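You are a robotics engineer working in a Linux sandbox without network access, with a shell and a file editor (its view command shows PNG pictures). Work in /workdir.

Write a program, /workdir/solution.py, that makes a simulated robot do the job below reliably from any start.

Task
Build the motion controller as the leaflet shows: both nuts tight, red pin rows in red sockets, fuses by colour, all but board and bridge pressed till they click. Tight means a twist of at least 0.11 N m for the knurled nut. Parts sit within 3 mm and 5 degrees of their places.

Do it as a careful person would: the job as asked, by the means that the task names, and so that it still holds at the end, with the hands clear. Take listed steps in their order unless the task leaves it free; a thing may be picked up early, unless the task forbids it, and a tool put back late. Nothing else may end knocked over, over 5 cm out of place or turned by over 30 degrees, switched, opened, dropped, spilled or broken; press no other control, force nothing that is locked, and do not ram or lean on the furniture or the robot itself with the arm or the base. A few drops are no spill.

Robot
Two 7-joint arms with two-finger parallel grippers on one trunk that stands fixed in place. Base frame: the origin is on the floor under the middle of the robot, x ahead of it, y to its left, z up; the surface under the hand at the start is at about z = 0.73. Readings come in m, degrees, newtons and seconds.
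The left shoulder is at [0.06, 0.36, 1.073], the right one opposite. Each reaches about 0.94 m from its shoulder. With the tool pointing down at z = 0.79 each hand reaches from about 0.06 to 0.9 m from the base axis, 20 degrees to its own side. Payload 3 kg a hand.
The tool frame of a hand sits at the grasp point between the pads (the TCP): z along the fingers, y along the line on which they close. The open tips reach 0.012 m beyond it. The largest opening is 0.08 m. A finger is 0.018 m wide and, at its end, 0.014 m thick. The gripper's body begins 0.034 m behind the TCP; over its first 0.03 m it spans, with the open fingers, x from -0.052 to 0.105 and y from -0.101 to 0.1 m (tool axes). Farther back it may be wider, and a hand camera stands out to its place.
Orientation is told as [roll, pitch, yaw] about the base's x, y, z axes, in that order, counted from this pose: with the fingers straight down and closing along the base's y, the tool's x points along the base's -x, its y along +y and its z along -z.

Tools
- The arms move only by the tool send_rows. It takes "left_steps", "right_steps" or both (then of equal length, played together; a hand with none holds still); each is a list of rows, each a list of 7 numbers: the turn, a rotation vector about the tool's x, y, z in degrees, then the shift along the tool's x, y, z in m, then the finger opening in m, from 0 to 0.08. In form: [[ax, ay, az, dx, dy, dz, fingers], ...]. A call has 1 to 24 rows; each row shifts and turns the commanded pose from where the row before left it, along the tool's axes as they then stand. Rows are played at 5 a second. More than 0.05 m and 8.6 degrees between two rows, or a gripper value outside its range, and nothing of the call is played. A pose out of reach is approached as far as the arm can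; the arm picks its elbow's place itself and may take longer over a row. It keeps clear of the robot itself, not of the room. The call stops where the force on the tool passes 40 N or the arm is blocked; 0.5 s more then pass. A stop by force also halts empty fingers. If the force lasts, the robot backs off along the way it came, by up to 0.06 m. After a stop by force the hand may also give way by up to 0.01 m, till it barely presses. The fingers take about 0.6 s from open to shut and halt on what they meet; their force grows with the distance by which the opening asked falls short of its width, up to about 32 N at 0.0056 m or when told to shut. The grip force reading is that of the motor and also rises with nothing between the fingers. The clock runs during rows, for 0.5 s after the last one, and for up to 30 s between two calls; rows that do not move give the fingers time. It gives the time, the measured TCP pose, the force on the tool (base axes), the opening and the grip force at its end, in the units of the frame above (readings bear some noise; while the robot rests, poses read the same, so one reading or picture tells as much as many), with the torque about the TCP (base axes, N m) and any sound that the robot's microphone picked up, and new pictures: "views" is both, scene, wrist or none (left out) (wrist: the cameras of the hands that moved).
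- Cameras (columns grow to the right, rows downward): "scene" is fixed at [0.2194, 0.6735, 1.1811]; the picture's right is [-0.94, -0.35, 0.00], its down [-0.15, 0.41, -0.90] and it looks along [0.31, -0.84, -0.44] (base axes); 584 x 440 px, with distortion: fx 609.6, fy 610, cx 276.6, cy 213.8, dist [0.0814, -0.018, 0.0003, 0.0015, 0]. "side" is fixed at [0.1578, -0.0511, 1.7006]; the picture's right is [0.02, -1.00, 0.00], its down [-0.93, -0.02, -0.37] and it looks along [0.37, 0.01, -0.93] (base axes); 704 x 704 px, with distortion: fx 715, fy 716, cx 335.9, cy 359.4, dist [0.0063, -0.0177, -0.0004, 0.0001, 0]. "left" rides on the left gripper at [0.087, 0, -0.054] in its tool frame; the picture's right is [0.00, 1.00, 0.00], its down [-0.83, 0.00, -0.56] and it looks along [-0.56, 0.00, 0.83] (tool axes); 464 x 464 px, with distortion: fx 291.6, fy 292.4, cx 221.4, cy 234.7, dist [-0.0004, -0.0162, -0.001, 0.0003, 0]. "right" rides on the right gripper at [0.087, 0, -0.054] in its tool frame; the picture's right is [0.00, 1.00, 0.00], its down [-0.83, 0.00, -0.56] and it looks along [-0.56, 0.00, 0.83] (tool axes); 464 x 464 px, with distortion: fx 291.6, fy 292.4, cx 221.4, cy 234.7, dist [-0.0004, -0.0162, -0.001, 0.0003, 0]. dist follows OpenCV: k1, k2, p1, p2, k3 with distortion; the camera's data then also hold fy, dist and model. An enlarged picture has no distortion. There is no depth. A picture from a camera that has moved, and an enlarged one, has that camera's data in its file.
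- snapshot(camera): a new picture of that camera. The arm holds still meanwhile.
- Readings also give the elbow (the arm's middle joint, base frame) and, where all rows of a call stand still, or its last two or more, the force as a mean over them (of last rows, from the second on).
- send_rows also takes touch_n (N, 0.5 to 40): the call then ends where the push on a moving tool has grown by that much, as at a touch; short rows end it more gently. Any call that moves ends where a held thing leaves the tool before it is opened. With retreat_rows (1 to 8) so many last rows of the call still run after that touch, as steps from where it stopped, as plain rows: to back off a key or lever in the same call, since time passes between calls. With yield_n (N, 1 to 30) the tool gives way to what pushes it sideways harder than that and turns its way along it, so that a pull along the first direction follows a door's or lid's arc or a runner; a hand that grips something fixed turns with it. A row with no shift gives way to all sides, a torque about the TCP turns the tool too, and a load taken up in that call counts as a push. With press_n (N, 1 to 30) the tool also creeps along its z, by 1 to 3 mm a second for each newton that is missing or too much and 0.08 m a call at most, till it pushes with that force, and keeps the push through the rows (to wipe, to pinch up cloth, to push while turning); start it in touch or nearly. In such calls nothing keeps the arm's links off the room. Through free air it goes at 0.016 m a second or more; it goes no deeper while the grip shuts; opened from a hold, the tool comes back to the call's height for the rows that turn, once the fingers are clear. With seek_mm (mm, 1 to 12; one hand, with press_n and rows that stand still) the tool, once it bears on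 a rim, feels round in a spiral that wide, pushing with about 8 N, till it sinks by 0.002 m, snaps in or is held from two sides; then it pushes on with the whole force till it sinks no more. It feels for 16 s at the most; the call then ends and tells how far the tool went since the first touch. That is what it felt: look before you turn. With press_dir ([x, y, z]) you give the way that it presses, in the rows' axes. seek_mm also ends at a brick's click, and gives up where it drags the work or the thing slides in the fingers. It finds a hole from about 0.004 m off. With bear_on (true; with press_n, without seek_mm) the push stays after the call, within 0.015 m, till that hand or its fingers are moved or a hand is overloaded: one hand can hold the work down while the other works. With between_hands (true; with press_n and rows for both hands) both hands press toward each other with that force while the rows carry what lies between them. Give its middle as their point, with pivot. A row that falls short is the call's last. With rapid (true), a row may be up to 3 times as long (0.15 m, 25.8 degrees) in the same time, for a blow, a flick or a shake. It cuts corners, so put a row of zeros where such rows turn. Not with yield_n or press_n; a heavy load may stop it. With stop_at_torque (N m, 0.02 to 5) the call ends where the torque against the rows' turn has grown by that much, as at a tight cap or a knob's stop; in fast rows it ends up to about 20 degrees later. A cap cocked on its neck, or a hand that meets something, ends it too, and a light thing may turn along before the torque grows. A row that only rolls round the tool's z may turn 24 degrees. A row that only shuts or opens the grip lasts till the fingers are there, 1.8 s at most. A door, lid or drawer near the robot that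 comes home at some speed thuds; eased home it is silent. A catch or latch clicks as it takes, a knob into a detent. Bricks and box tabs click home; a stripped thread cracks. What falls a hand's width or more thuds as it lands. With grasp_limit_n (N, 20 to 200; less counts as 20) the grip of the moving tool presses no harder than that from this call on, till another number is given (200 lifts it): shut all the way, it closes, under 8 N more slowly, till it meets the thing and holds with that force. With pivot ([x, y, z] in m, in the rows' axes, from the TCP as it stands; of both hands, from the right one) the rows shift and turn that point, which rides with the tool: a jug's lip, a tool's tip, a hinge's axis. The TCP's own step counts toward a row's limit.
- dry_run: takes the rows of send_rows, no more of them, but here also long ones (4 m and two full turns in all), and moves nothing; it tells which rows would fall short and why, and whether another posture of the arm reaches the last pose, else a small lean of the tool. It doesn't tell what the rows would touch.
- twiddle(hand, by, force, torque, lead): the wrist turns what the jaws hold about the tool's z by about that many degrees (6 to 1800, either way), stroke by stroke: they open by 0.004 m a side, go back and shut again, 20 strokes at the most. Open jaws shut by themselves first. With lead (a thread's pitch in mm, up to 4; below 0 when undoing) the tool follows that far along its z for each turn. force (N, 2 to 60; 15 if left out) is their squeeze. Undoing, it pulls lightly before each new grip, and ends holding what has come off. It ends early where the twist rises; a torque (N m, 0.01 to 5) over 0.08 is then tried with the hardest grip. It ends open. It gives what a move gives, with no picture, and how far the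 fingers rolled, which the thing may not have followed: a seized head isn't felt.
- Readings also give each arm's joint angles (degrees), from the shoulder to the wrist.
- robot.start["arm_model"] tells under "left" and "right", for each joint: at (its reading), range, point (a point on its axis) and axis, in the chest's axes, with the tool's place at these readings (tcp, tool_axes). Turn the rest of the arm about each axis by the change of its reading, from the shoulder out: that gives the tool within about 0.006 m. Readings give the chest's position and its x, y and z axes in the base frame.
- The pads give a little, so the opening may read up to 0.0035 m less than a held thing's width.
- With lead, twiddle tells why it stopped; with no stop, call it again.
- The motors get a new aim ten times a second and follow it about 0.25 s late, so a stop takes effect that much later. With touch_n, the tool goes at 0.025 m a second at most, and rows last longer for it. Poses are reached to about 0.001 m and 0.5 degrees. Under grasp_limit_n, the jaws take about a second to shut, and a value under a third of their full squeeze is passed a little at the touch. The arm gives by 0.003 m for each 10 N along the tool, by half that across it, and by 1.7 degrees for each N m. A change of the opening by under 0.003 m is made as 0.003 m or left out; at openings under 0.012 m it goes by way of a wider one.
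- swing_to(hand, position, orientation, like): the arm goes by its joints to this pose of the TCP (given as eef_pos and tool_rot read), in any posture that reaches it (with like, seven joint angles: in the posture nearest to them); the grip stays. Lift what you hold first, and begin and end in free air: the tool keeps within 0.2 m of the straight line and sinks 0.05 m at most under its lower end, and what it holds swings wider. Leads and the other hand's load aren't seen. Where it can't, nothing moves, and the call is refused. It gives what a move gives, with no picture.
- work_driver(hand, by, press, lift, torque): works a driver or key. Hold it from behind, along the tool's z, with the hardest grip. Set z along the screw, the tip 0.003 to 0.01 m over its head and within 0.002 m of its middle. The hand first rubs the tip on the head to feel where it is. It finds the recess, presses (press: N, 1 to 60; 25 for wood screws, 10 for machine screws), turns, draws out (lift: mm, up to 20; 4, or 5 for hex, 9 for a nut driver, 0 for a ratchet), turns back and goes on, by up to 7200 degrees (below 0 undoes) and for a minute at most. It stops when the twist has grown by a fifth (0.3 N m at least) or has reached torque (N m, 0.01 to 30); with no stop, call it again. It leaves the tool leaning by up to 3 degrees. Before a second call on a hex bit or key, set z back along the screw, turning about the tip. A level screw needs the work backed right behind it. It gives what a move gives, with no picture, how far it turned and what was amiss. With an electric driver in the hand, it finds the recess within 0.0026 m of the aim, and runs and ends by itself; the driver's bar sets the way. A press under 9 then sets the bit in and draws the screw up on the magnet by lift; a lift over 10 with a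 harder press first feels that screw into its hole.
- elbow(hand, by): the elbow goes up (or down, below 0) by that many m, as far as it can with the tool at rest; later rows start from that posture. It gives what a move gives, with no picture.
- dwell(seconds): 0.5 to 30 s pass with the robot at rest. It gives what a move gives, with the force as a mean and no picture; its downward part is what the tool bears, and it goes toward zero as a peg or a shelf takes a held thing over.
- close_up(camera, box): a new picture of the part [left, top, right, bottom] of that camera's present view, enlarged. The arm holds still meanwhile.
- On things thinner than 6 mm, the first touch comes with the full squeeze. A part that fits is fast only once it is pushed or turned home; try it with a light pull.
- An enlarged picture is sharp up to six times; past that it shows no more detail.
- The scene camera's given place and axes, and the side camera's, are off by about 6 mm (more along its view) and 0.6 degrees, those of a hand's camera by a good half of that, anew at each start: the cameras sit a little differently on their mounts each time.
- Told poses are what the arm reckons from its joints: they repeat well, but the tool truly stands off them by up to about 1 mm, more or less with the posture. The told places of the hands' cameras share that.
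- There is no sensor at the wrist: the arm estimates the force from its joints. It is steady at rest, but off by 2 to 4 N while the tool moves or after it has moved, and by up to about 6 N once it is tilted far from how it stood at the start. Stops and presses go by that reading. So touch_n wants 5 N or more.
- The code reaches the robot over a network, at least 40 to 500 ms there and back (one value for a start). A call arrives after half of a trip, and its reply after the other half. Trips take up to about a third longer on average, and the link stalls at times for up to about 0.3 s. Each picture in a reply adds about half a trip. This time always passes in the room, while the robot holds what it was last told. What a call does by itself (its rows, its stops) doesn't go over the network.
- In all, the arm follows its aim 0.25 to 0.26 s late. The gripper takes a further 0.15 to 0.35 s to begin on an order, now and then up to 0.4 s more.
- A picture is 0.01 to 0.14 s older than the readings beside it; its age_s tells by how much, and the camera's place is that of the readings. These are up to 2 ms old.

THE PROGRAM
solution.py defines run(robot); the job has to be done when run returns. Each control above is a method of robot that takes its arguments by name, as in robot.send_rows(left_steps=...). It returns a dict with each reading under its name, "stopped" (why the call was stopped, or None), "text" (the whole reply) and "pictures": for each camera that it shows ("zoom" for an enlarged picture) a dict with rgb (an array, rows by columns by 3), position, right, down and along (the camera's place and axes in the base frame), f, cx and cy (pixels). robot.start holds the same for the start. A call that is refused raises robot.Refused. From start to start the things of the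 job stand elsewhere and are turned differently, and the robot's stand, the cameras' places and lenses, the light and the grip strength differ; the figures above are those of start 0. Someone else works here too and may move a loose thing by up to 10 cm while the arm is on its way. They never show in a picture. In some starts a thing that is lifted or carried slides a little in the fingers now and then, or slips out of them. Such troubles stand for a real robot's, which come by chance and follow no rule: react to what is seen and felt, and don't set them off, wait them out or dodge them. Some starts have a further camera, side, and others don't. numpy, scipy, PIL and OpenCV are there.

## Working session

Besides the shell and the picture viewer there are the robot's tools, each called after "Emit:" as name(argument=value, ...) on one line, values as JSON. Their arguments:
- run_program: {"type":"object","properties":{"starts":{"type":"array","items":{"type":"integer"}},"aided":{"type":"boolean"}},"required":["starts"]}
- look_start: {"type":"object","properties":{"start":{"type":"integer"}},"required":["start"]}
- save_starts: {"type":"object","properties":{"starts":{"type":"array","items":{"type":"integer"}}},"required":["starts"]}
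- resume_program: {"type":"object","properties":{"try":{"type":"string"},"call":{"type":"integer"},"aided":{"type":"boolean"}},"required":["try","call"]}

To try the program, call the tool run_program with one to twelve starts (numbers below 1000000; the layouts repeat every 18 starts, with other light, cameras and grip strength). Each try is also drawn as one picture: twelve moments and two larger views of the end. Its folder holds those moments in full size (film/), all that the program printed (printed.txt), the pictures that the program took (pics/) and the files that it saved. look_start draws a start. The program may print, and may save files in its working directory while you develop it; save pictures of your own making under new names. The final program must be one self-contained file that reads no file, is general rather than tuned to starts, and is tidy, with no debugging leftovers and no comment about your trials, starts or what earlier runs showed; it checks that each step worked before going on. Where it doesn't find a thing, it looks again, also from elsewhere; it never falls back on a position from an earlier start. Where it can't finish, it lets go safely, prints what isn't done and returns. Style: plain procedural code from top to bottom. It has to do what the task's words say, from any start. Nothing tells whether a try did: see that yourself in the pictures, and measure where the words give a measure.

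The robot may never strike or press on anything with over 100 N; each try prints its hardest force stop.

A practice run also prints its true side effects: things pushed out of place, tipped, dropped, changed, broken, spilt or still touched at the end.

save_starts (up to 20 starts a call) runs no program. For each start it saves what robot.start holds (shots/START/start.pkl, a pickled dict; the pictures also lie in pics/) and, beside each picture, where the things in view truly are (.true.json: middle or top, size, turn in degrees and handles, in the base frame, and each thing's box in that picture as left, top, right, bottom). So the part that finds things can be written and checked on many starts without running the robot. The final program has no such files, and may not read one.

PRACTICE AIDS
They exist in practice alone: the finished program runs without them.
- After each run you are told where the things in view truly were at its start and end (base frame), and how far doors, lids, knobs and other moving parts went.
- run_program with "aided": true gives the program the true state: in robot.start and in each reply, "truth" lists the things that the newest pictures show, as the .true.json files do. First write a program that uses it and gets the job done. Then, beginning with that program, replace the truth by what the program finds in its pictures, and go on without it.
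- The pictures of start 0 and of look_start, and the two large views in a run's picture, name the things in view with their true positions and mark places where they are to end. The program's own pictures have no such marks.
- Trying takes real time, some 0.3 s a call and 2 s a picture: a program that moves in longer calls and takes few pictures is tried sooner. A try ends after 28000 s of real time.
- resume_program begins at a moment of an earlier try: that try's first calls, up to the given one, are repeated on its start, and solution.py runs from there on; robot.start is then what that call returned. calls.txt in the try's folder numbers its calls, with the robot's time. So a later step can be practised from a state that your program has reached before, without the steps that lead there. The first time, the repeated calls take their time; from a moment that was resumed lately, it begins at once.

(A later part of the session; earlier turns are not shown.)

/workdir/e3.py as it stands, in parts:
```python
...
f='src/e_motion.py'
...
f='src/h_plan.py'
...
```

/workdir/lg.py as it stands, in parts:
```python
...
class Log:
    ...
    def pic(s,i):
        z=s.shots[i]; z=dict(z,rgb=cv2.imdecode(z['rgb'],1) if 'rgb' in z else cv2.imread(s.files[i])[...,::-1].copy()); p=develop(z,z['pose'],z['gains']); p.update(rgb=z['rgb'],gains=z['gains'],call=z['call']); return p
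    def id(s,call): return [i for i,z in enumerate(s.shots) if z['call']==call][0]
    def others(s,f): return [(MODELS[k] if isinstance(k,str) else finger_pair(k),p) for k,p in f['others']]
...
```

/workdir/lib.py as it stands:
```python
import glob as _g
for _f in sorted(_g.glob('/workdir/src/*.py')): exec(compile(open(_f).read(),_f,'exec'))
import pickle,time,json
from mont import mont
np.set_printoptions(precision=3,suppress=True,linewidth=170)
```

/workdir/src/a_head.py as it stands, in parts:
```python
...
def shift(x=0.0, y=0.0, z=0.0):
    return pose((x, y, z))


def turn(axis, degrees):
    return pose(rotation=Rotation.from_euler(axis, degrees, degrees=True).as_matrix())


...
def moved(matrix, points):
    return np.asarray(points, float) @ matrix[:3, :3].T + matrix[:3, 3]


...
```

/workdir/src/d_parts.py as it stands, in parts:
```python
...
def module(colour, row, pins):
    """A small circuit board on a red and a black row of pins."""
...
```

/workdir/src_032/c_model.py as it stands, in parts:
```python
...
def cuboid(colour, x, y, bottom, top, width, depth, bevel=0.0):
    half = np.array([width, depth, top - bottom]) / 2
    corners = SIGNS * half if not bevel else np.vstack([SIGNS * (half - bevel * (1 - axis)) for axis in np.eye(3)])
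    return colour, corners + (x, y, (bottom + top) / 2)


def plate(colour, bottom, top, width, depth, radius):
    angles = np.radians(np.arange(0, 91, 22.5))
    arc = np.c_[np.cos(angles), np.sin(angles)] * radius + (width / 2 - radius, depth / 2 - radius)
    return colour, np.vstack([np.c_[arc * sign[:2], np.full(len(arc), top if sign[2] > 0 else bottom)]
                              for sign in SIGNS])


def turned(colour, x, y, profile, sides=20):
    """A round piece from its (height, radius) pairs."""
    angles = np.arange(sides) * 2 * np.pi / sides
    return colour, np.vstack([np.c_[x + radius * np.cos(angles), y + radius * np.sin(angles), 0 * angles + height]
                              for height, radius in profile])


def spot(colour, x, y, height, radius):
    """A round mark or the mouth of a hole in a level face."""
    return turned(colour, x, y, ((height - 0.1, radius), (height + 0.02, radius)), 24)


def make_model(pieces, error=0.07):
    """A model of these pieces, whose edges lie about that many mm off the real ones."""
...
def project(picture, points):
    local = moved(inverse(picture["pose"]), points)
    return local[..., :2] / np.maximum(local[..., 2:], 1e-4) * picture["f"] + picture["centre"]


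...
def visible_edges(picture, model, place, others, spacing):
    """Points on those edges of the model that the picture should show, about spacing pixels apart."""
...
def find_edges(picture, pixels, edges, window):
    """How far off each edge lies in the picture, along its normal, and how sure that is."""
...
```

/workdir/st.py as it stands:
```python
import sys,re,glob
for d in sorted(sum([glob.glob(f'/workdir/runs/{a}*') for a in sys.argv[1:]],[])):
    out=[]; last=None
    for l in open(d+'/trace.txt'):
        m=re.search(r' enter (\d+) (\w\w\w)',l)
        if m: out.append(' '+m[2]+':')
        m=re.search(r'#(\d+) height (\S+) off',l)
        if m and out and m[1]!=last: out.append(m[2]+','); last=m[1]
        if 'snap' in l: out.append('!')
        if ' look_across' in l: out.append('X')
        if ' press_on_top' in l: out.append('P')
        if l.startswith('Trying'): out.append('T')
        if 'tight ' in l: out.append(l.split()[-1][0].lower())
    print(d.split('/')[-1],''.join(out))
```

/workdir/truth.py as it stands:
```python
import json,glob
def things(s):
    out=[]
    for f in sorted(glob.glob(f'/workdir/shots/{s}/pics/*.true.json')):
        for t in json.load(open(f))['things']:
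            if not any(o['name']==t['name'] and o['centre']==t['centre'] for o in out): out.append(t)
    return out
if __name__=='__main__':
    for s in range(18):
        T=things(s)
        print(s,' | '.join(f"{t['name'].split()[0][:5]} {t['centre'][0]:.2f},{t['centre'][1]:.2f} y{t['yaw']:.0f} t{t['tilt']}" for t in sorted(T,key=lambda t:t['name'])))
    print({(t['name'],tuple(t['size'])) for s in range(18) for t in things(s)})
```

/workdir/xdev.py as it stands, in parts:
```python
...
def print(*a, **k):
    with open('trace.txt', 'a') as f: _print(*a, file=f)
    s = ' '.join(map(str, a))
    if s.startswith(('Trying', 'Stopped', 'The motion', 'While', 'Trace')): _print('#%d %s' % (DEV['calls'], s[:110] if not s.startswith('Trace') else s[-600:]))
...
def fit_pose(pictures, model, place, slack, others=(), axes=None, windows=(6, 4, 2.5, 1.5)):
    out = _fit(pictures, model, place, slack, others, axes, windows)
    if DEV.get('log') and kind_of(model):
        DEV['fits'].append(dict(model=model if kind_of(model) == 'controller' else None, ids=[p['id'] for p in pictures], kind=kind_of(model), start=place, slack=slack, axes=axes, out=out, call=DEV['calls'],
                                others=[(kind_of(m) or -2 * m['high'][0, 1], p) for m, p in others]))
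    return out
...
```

View /workdir/v/a.jpg

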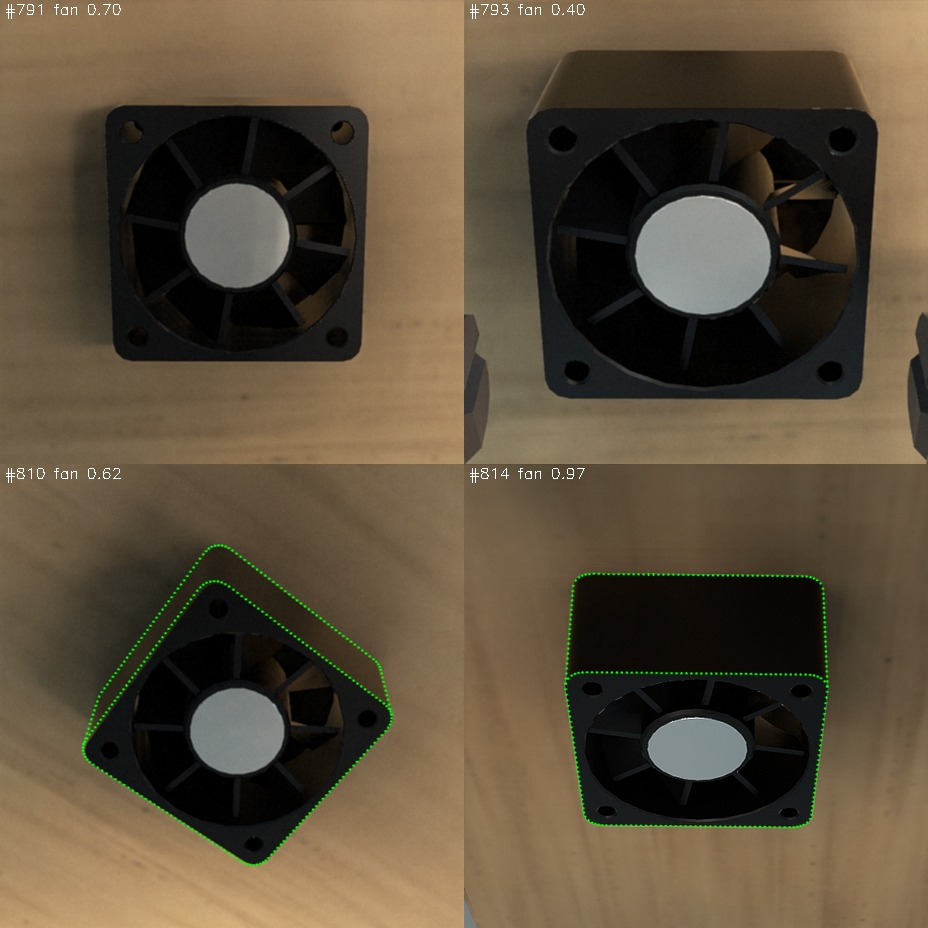

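```bash
cd /workdir && export OMP_NUM_THREADS=1 && cat > f1.py <<'E'
from lg import *
np.set_printoptions(precision=2, suppress=True, linewidth=170)
L=Log('033_start8')
body=make_model([plate("black", 0, 20, 40, 40, 3.2)])
for call in (791,793,810,814):
    p=L.pic(L.id(call)); f=L.best(call); P=f['out'][0]
    if P[2,2]<0: P=P@shift(z=0.02)@turn('x',180)
    P,s=fit_pose([p],body,P,(3,3,0.3,0.3,0.3,3),L.others(f))
    best=[]
    for h in np.arange(17,21.1,0.25):
        for r in (7.6,7.8,8,8.2):
            m=make_model([spot('grey',0,0,h,r)])
            Q,s2=fit_pose([p],m,P,(.001,)*6,windows=(4,))
            e=visible_edges(p,m,P,[],3); px=project(p,moved(P,e['points'])); o,w=find_edges(p,px,e,12)
            best.append((np.median(np.abs(o)),h,r))
    print(call,round(s,2),np.array(sorted(best)[:3]).tolist())
E
python3 f1.py; grep -H "radio" runs/033*/trace.txt | cut -c1-150 | head -20
```

```text
791 0.86 [[0.4881069168876442, 17.5, 8.2], [0.528832704756871, 17.75, 8.2], [0.6081414400188797, 18.0, 8.2]]
793 0.91 [[0.6230592687150873, 18.5, 8.2], [0.7604625286391578, 18.25, 8.2], [0.8170416746410991, 18.75, 8.2]]
810 0.64 [[0.5583155924811475, 18.75, 8.2], [0.5829042064316179, 19.0, 8.2], [0.8662543942993364, 18.5, 8.2]]
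814 0.98 [[0.27260124551833986, 18.75, 8.2], [0.613733289186207, 18.5, 8.2], [0.820368580007598, 18.5, 8.0]]
runs/033_start12/trace.txt:#966 t=1474 cpu=172 relocate radio at [0.2731, -0.4811, 0.736] up 1.00
runs/033_start12/trace.txt:#966 t=1474 cpu=174 pick radio at [0.2731, -0.4811, 0.736] up 1.00 right cost 2.4 w 23.4
runs/033_start12/trace.txt:#982 t=1502 cpu=175 pick radio at [0.3725, 0.04, 0.736] up 1.00 right cost 0.6 w 12.9
runs/033_start12/trace.txt:#992 t=1514 cpu=176 enter 15 radio right
runs/033_start12/trace.txt:#1009 TROUBLE in look_across: the radio is not seen in the hand
runs/033_start12/trace.txt:#1009 TROUBLE in enter: the radio is not seen in the hand
runs/033_start12/trace.txt:Trying again: the radio is not seen in the hand.
runs/033_start12/trace.txt:#1015 t=1543 cpu=179 find_again radio at [0.4525, 0.06, 0.736] up 1.00
runs/033_start12/trace.txt:#1025 t=1551 cpu=181 measure_anew radio at [0.4525, 0.06, 0.736] up 1.00
runs/033_start12/trace.txt:#1029 t=1558 cpu=183 pick radio at [0.4541, 0.0572, 0.7361] up 1.00 right cost 0.5 w 12.9
runs/033_start12/trace.txt:#1035 t=1568 cpu=184 find_again radio at [0.4524, 0.0593, 0.736] up 1.00
runs/033_start12/trace.txt:#1044 t=1574 cpu=186 measure_anew radio at [0.4524, 0.0593, 0.736] up 1.00
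runs/033_start12/trace.txt:#1048 t=1581 cpu=188 pick radio at [0.4539, 0.0571, 0.7364] up 1.00 left cost 0.4 w 12.9
runs/033_start12/trace.txt:#1057 t=1595 cpu=189 enter 15 radio left
runs/033_start2/trace.txt:#704 t=1306 cpu=119 relocate radio at [0.5144, -0.4847, 0.736] up 1.00
runs/033_start2/trace.txt:#704 t=1306 cpu=121 pick radio at [0.5144, -0.4847, 0.736] up 1.00 right cost 1.4 w 23.4
runs/033_start2/trace.txt:#721 t=1340 cpu=123 pick radio at [0.3309, 0.02, 0.736] up 1.00 right cost 0.7 w 12.9
runs/033_start2/trace.txt:#731 t=1354 cpu=124 enter 15 radio right
runs/033_start8/trace.txt:#697 t=1136 cpu=126 pick radio at [0.5105, -0.3258, 0.736] up 1.00 right cost 0.9 w 12.9
runs/033_start8/trace.txt:#707 t=1149 cpu=127 enter 15 radio right
```

```bash
cd /workdir && export OMP_NUM_THREADS=1 && grep -n "" runs/033_start12/trace.txt | sed -n '/#966 .*relocate radio/,/CHECKPOINT 16/p' | grep "measure_\|height\|snap" | cut -c1-120 | head -50; python3 lg.py 033_start12 985 -987 -994 1032 1034 1054
```

```text
570:  #970 measure_loose right [-0.4  0.8  0.2  0.2  0.1 -0.7] 0.52
571:  #972 measure_loose right [-0.   0.4  0.9 -0.   0.2  0. ] 0.47
573:  #976 measure_held right [ 0.   0.3  0.   1.1 -0.  -0.1] 0.76
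575:  #978 measure_held right [ 0.   0.1 -0.2  2.3 -0.1 -0.1] 0.64
578:  #986 measure_loose right [-0.7  0.1  0.   0.  -0.   0.3] 0.77
579:  #988 measure_loose right [ 0.1 -0.   0.   0.   0.1 -0.2] 0.63
581:  #992 measure_held right [0.2 0.1 1.1 0.3 1.1 0.2] 0.83
583:  #994 measure_held right [-0.   0.  -0.   0.2  0.2 -0. ] 0.71
584:  #995 measure_controller right [-0.1 -0.  -0.4  0.1  0.   0.1] 0.77
585:  #997 measure_held right [-0.1 -0.  -0.  -0.1  0.9  0.1] 0.80
586:  #999 measure_controller right [ 0.1 -0.1  0.3  0.1  0.1 -0.1] 0.69
588:  #1001 height 5.2 off [0.1 0.4] F [-0.5  1.3 -0.6] gap 12.4
589:  #1001 height 5.2 off [0.1 0.4] F [-0.5  1.3 -0.6] gap 12.4
590:  #1001 height 5.2 off [0.1 0.4] F [-0.5  1.3 -0.6] gap 12.4
591:  #1001 height 5.2 off [0.1 0.4] F [-0.5  1.3 -0.6] gap 12.4
592:  #1002 measure_held right [-0.1 -0.  -0.1 -0.1  0.1  0. ] 0.66
594:  #1008 measure_held right [-1.3  0.   1.7  0.2 -6.1  0. ] 0.35
601:  #1011 measure_held right [ 0.1  0.  -0.   0.2 -1.  -0.1] 0.85
603:#1025 t=1551 cpu=181 measure_anew radio at [0.4525, 0.06, 0.736] up 1.00
604:  #1029 measure_anew left [-0.3 -0.3  0.1 -0.8  0.7  0.1] 0.55
605:  #1029 measure_anew left [-0.3 -0.3  0.1 -0.8  0.7  0.2] 0.55
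606:  #1029 measure_anew left [  0.3   2.6   5.3  68.2 -67.8  70.7] 0.15
607:  #1029 measure_anew left [ -0.9   8.2   6.3  63.1  71.1 -71.5] 0.11
608:  #1029 measure_anew left [  -0.2   -2.9    1.9   -1.  -124.3 -128.3] 0.20
609:  #1029 measure_anew left [ -0.8  -2.8   1.7 -88.2  -1.6  -2.4] 0.19
610:  #1029 measure_anew left [   3.5    2.1    6.4    2.1 -127.6   -3.4] 0.10
611:  #1029 measure_anew left [   1.9    2.6    5.4 -156.     0.1   80.5] 0.12
612:  #1029 measure_anew left [  -1.8    0.8    5.3 -174.8    1.8   -1. ] 0.19
614:  #1032 measure_loose right [-2.1 -1.6 -0.2  1.3 -1.4 -0.1] 0.75
615:  #1034 measure_loose right [ 0.2 -0.1  0.3 -0.5  0.1 -0.1] 0.41
617:#1044 t=1574 cpu=186 measure_anew radio at [0.4524, 0.0593, 0.736] up 1.00
618:  #1048 measure_anew left [-0.2 -0.2  0.4 -0.   0.  -0.1] 0.48
619:  #1048 measure_anew left [-0.2 -0.2  0.4 -0.  -0.  -0.2] 0.49
620:  #1048 measure_anew left [  1.6   4.4   6.   57.7 -72.6  56.9] 0.09
621:  #1048 measure_anew left [ -0.9   8.8   5.7  64.2  69.4 -72.1] 0.11
622:  #1048 measure_anew left [  -0.6   -2.5    1.3   -0.4 -125.8 -128.6] 0.19
623:  #1048 measure_anew left [ -1.3  -2.8   2.1 -89.4  -0.9   1.5] 0.19
624:  #1048 measure_anew left [   3.2    2.2    5.8    2.8 -129.1   -4.2] 0.11
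625:  #1048 measure_anew left [   2.     2.4    5.7 -154.9   -0.7   79.8] 0.11
626:  #1048 measure_anew left [  -1.8    0.9    5.5 -173.4    1.5   -0.9] 0.24
628:  #1051 measure_loose left [-0.1 -0.1 -0.2  0.2 -0.1  0.1] 0.80
629:  #1053 measure_loose left [-0.2 -0.1  0.3  0.1 -0.1  0.3] 0.61
631:  #1057 measure_held left [ 0.2  0.   0.3 -0.2 -1.   0.1] 0.85
633:  #1059 measure_held left [-0.1 -0.   0.  -0.2  0.1 -0.1] 0.85
634:  #1060 measure_controller left [ 2.7  1.5 -0.5 -0.   0.1 -0.3] 0.81
635:  #1062 measure_held left [-0.  -0.  -0.   0.2  0.2 -0. ] 0.85
636:  #1064 measure_controller left [-0.  -0.1  0.1 -0.1 -0.1  0.1] 0.74
638:  #1066 height 5.1 off [ 0.  -0.5] F [-0.5  0.6  1.1] gap 12.4
639:  #1066 height 5.1 off [ 0.  -0.5] F [-0.5  0.6  1.1] gap 12.4
640:  #1066 height 5.1 off [ 0.  -0.5] F [-0.5  0.6  1.1] gap 12.4Traceback (most recent call last):
  File "/workdir/lg.py", line 26, in <module>
    L=Log(sys.argv[1]); ims=[L.show(abs(int(c)),int(c)>0) for c in sys.argv[2:]]
                             ~~~~~~^^^^^^^^^^^^^^^^^^^^^^
  File "/workdir/lg.py", line 15, in show
    p=s.pic(s.id(call)); im=bgr(p); im=cv2.resize(im,(size,size),interpolation=cv2.INTER_CUBIC)
            ~~~~^^^^^^
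  File "/workdir/lg.py", line 10, in id
    def id(s,call): return [i for i,z in enumerate(s.shots) if z['call']==call][0]
                           ~~~~~~~~~~~~~~~~~~~~~~~~~~~~~~~~~~~~~~~~~~~~~~~~~~~~^^^
IndexError: list index out of range
```

```bash
cd /workdir && export OMP_NUM_THREADS=1 && python3 lg.py 033_start12 972 -972 1034 -1034 1048 -1048
```

```text
(no output)
```

View /workdir/v/a.jpg

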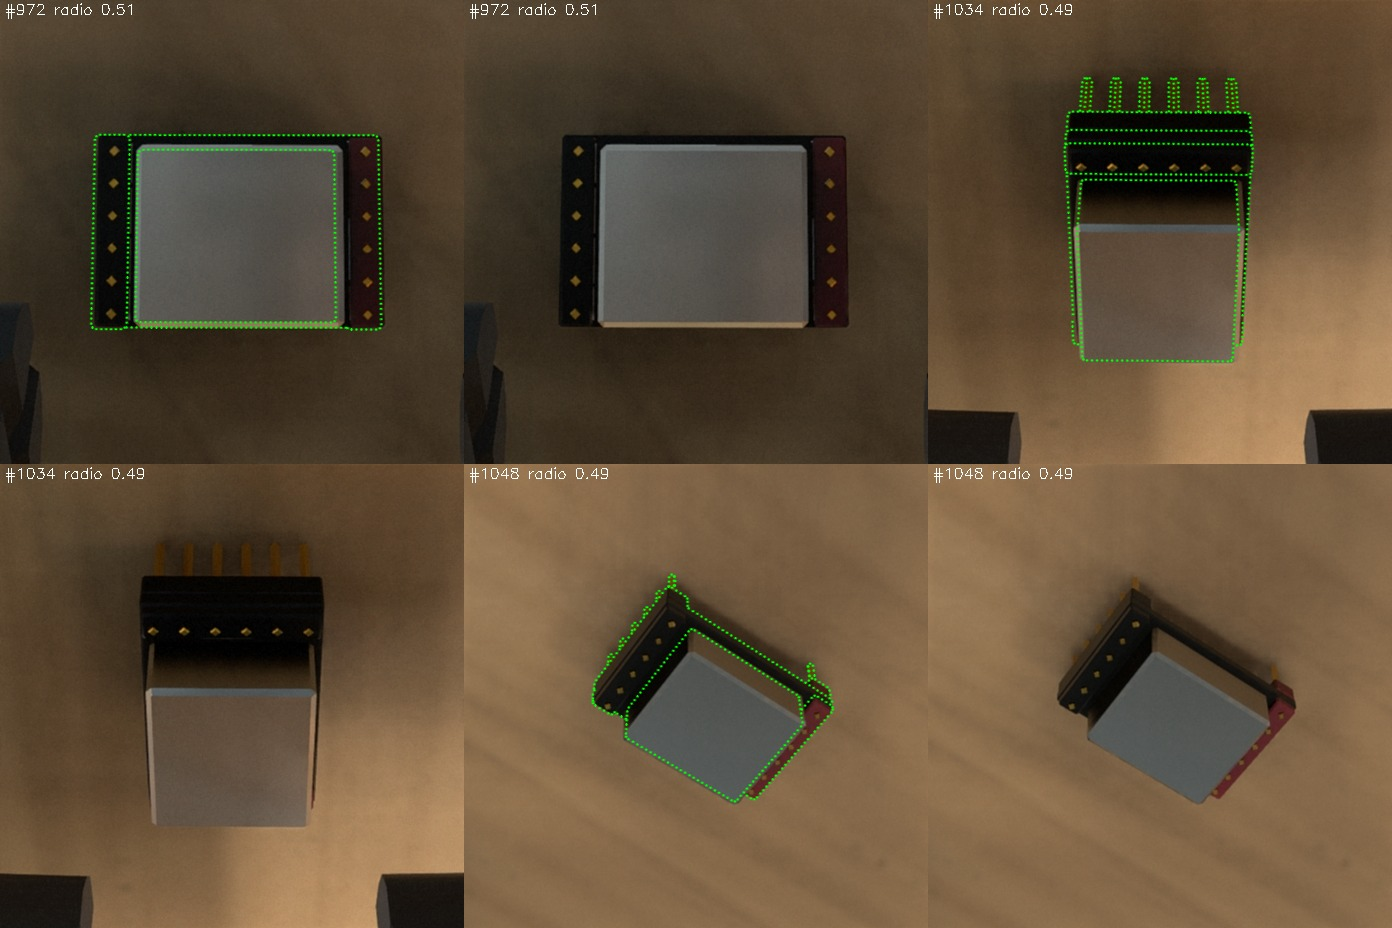

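```bash
cd /workdir && export OMP_NUM_THREADS=1 && cat > f2.py <<'E'
from lg import *
np.set_printoptions(precision=2, suppress=True, linewidth=170)
cases=[]
for run in ('033_start12','033_start2','033_start8'):
    L=Log(run)
    for call in sorted({f['call'] for f in L.fits if f['kind']=='radio'}):
        f=L.best(call)
        if f['kind']=='radio' and f['out'][1]>0.4: cases.append((L.pic(f['ids'][-1]),f,L.others(f)))
print(len(cases)); cases=cases[::2]
def ev(pieces):
    m=make_model(pieces); return np.array([fit_pose([p],m,f['out'][0],f['slack'],o,f['axes'],windows=(4,2.5,1.5))[1] for p,f,o in cases])
def mk(w,d,top,b,heads=None):
    P=module("black",10.2,6)+[cuboid("grey",0,0,4.1,top,w,d,b)]
    if heads: P+=[turned("brass",x,2.54*(k-2.5),((5,heads[0]),(heads[1],heads[0])),4) for x in (-10.2,10.2) for k in range(6)]
    return P
x=[15.3,12.9,10.4,0.2]; s=ev(mk(*x)); print(s,s.mean()); best=s.mean()
for it in range(2):
  for i,st in enumerate((0.2,0.2,0.2,0.1)):
    for sg in (1,-1):
        while True:
            y=list(x); y[i]+=sg*st
            if y[3]<0.05: break
            s=ev(mk(*y)).mean()
            if s>best: best,x=s,y
            else: break
  print(np.array(x),best)
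print(ev(mk(*x)))
for h in ((0.42,5.15),(0.42,5.4),(0.45,5.25)): s=ev(mk(*x,h)); print(h,s,s.mean())
E
python3 f2.py
```

```text
45
[0.57 0.77 0.76 0.82 0.81 0.3  0.93 0.76 0.96 0.81 0.86 0.85 0.25 0.83 0.75 0.74 0.58 0.7  0.7  0.71 0.73 0.73 0.74] 0.7251646974827001
[15.9 12.9 10.6  0.2] 0.7591178858707958
[15.9 12.9 10.6  0.2] 0.7591178858707958
[0.55 0.7  0.84 0.9  0.84 0.29 0.95 0.74 0.98 0.86 0.91 0.86 0.24 0.84 0.88 0.61 0.69 0.79 0.78 0.82 0.8  0.77 0.82]
(0.42, 5.15) [0.62 0.73 0.71 0.79 0.71 0.29 0.95 0.76 0.97 0.83 0.81 0.79 0.24 0.75 0.75 0.7  0.59 0.73 0.74 0.75 0.76 0.7  0.73] 0.7127736276069823
(0.42, 5.4) [0.61 0.66 0.69 0.69 0.71 0.28 0.75 0.74 0.77 0.87 0.59 0.65 0.24 0.61 0.8  0.79 0.53 0.7  0.61 0.73 0.73 0.62 0.67] 0.6548031734605866
(0.45, 5.25) [0.6  0.67 0.69 0.7  0.73 0.29 0.76 0.75 0.77 0.84 0.79 0.76 0.24 0.62 0.74 0.65 0.55 0.69 0.56 0.73 0.76 0.66 0.7 ] 0.663638729732299
```

```bash
cd /workdir && python3 st.py 033; cat ed.py; cat t7.py
```

```text
033_start0  boa:1.4, nut:4.3,ft nut:5.2,TTTTT
033_start12  boa:0.5, nut:4.1,t nut:4.4,ft dri:1.4,1.2,1.1,! dri:1.5,1.3,1.2,! dri:1.3,1.0,! dri:1.0,0.9,0.7,! dri:1.3,1.2,1.0,0.9,! dri:1.1,1.0,0.9,0.8,!X red:4.3,3.9,2.1,! blu:6.1,XXXTTTX blu:5.9,XXX4.5,4.3,3.0,!X yel:5.5,XXXTTX yel:5.1,5.0,2.8,! blo:0.9,0.8,0.7,0.5,! blo:1.0,0.8,! blo:1.6,1.5,! rad:5.2,XXT rad:5.1,X5.1,3.8,3.7,2.7,! pos:1.3,1.1,1.0,! pos:1.9,1.8,1.6,! bri:8.8,0.4, fan:2.1,1.0,0.9,!
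033_start2  boa:1.3, nut:3.7,ft nut:4.1,ft dri:1.0,0.9,0.8,! dri:1.6,1.5,! dri:1.4,1.3,1.1,! dri:1.3,1.2,0.9,! dri:1.0,0.8,0.8,! dri:1.5,1.4,1.3,!X red:6.5,X5.6,2.7,2.7,2.7,!X blu:5.5,4.9,3.8,!X yel:5.9,X4.6,4.2,! blo:3.4,0.4,0.3,! blo:1.3,1.1,1.1,0.9,! blo:1.3,1.1,1.0,! rad:5.5,X4.7,4.0,3.5,! pos:1.2,1.1,1.0,0.9,! pos:1.0,0.8,0.5,! bri:1.4, fan:2.3,2.0,1.4,!
033_start8  boa:0.5, nut:4.0,ft nut:4.7,t dri:1.3,1.2,1.1,1.0,! dri:1.6,1.5,1.4,! dri:0.7,0.5,! dri:1.6,1.5,1.4,1.3,! dri:1.6,1.4,1.3,! dri:1.5,1.3,1.2,1.1,!X red:5.4,5.4,4.4,!X blu:5.0,4.7,!X yel:4.5,3.7,! blo:1.5,1.4,1.2,! blo:1.5,1.3,1.2,! blo:0.6,0.5,0.4,! rad:4.9,4.4,! pos:9.4,1.1,0.9,! pos:5.6,2.1,1.9,! bri:-0.1, fan:1.5,1.4,1.3,1.3,PT fan:1.4,1.4,1.4,1.4,PT fan:1.4,1.4,1.4,1.4,PTT fan:1.4,1.3,1.2,1.2,PT
import re,os
def P(f): return f if os.path.exists(f) else f'/workdir/src/{f}.py'
def sub(f,a,b):
    f=P(f); s=open(f).read(); assert a in s,(f,a); open(f,'w').write(s.replace(a,b))
def between(f,a,b,new):
    f=P(f); s=open(f).read(); i=s.index(a); j=s.index(b,i+1) if b else len(s); open(f,'w').write(s[:i]+new+s[j:])
import sys
from lib import *
import truth
def setup(n):
    d=pickle.load(open(f'v/lay{n}.pkl','rb')); things.clear()
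    things.extend(dict(kind=k,pose=p,seated=False,lost=False) for k,p in d['things']); [a.update(thing=None) for a in arms.values()]
    state.update(table=0.73,wall=d['wall'],leaflets=d['leaflets'],room=np.vstack([TABLE,d['wall'],d['leaflets']]),tried=[],front=min(t['pose'][0,3] for t in things)-0.03)
    rack=all_of('rack')[0]
    for t in truth.things(n):
        if 'fuse' in t['name'] and 'rack' not in t['name']:
            f=min([x for x in things if x['kind'] in FUSES],key=lambda x:np.linalg.norm(x['pose'][:2,3]-t['centre'][:2]))
            if t['centre'][2]>0.743: f['pose']=min([rack['pose']@s for s in RACK_SEATS],key=lambda p:np.linalg.norm(p[:2,3]-t['centre'][:2]))
            elif t['centre'][2]>0.7335: f['pose']=raised(f['pose'],t['centre'][2]-0.7325)
def relocate(thing,depth=0):
    kind=thing['kind']
    for _ in range(3):
        picks=ways_to_lift(kind,thing['pose'],surroundings(thing))
        if picks: break
        b=blocker_of(thing)
        if b is None or depth>1: return 'BLOCKED'
        s=relocate(b,depth+1); LINE.append(f'[{b["kind"][:3]} {s}]')
    else: return 'BLOCKED'
    m=moving_plan(thing,picks,ways_to_seat(thing,seat_of(last_step(kind))),foreseen(thing))
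    if not m: return 'NOMOVE'
    thing['pose']=m['spot']; return 'm'+m['pick']['hand'][0]
LINE=[]
if __name__=='__main__':
  for n in map(int,sys.argv[1:]):
    setup(n); t0=time.process_time(); LINE[:]=[f'{n}:']
    for th in loose_parts():
        if clearance(placed(th['pose'],BULK[th['kind']]),placed(all_of('power supply')[0]['pose'],BULK['power supply'][:1]),0.2)<0.12 and not any(w['cost']<6 for w in ways_to_lift(th['kind'],th['pose'],foreseen(th,*loose_parts()))):
            LINE.append(f'early {th["kind"][:3]} {relocate(th)}')
    for step,(kind,_) in enumerate(STEPS):
        t=time.process_time(); seat=seat_of(step); tag=''
        for _ in range(3):
            loose=[x for x in all_of(kind) if not x['seated']]; E=ways_to_seat(loose[0],seat); p=None
            for th in loose:
                p=best_plan(kind,th['pose'],E,surroundings(th))
                if p: break
            if p or not E: break
            tag+=relocate(loose[0])
        LINE.append(f"{kind[:3]}:{tag}"+('NOSEAT' if not E else 'NOPLAN' if not p else f"{p['pick']['hand'][0].upper()}{'>' if 'meeting' in p else ''}{p['cost']:.0f}"+(f"l{p['ending']['grip']['cost']*10:.0f}" if p['ending']['grip']['cost']>1 else ''))+(f'({time.process_time()-t:.0f}s)' if time.process_time()-t>8 else ''))
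        th.update(pose=seat,seated=True)
    print(' '.join(LINE),f'{time.process_time()-t0:.0f}s',flush=True)
```

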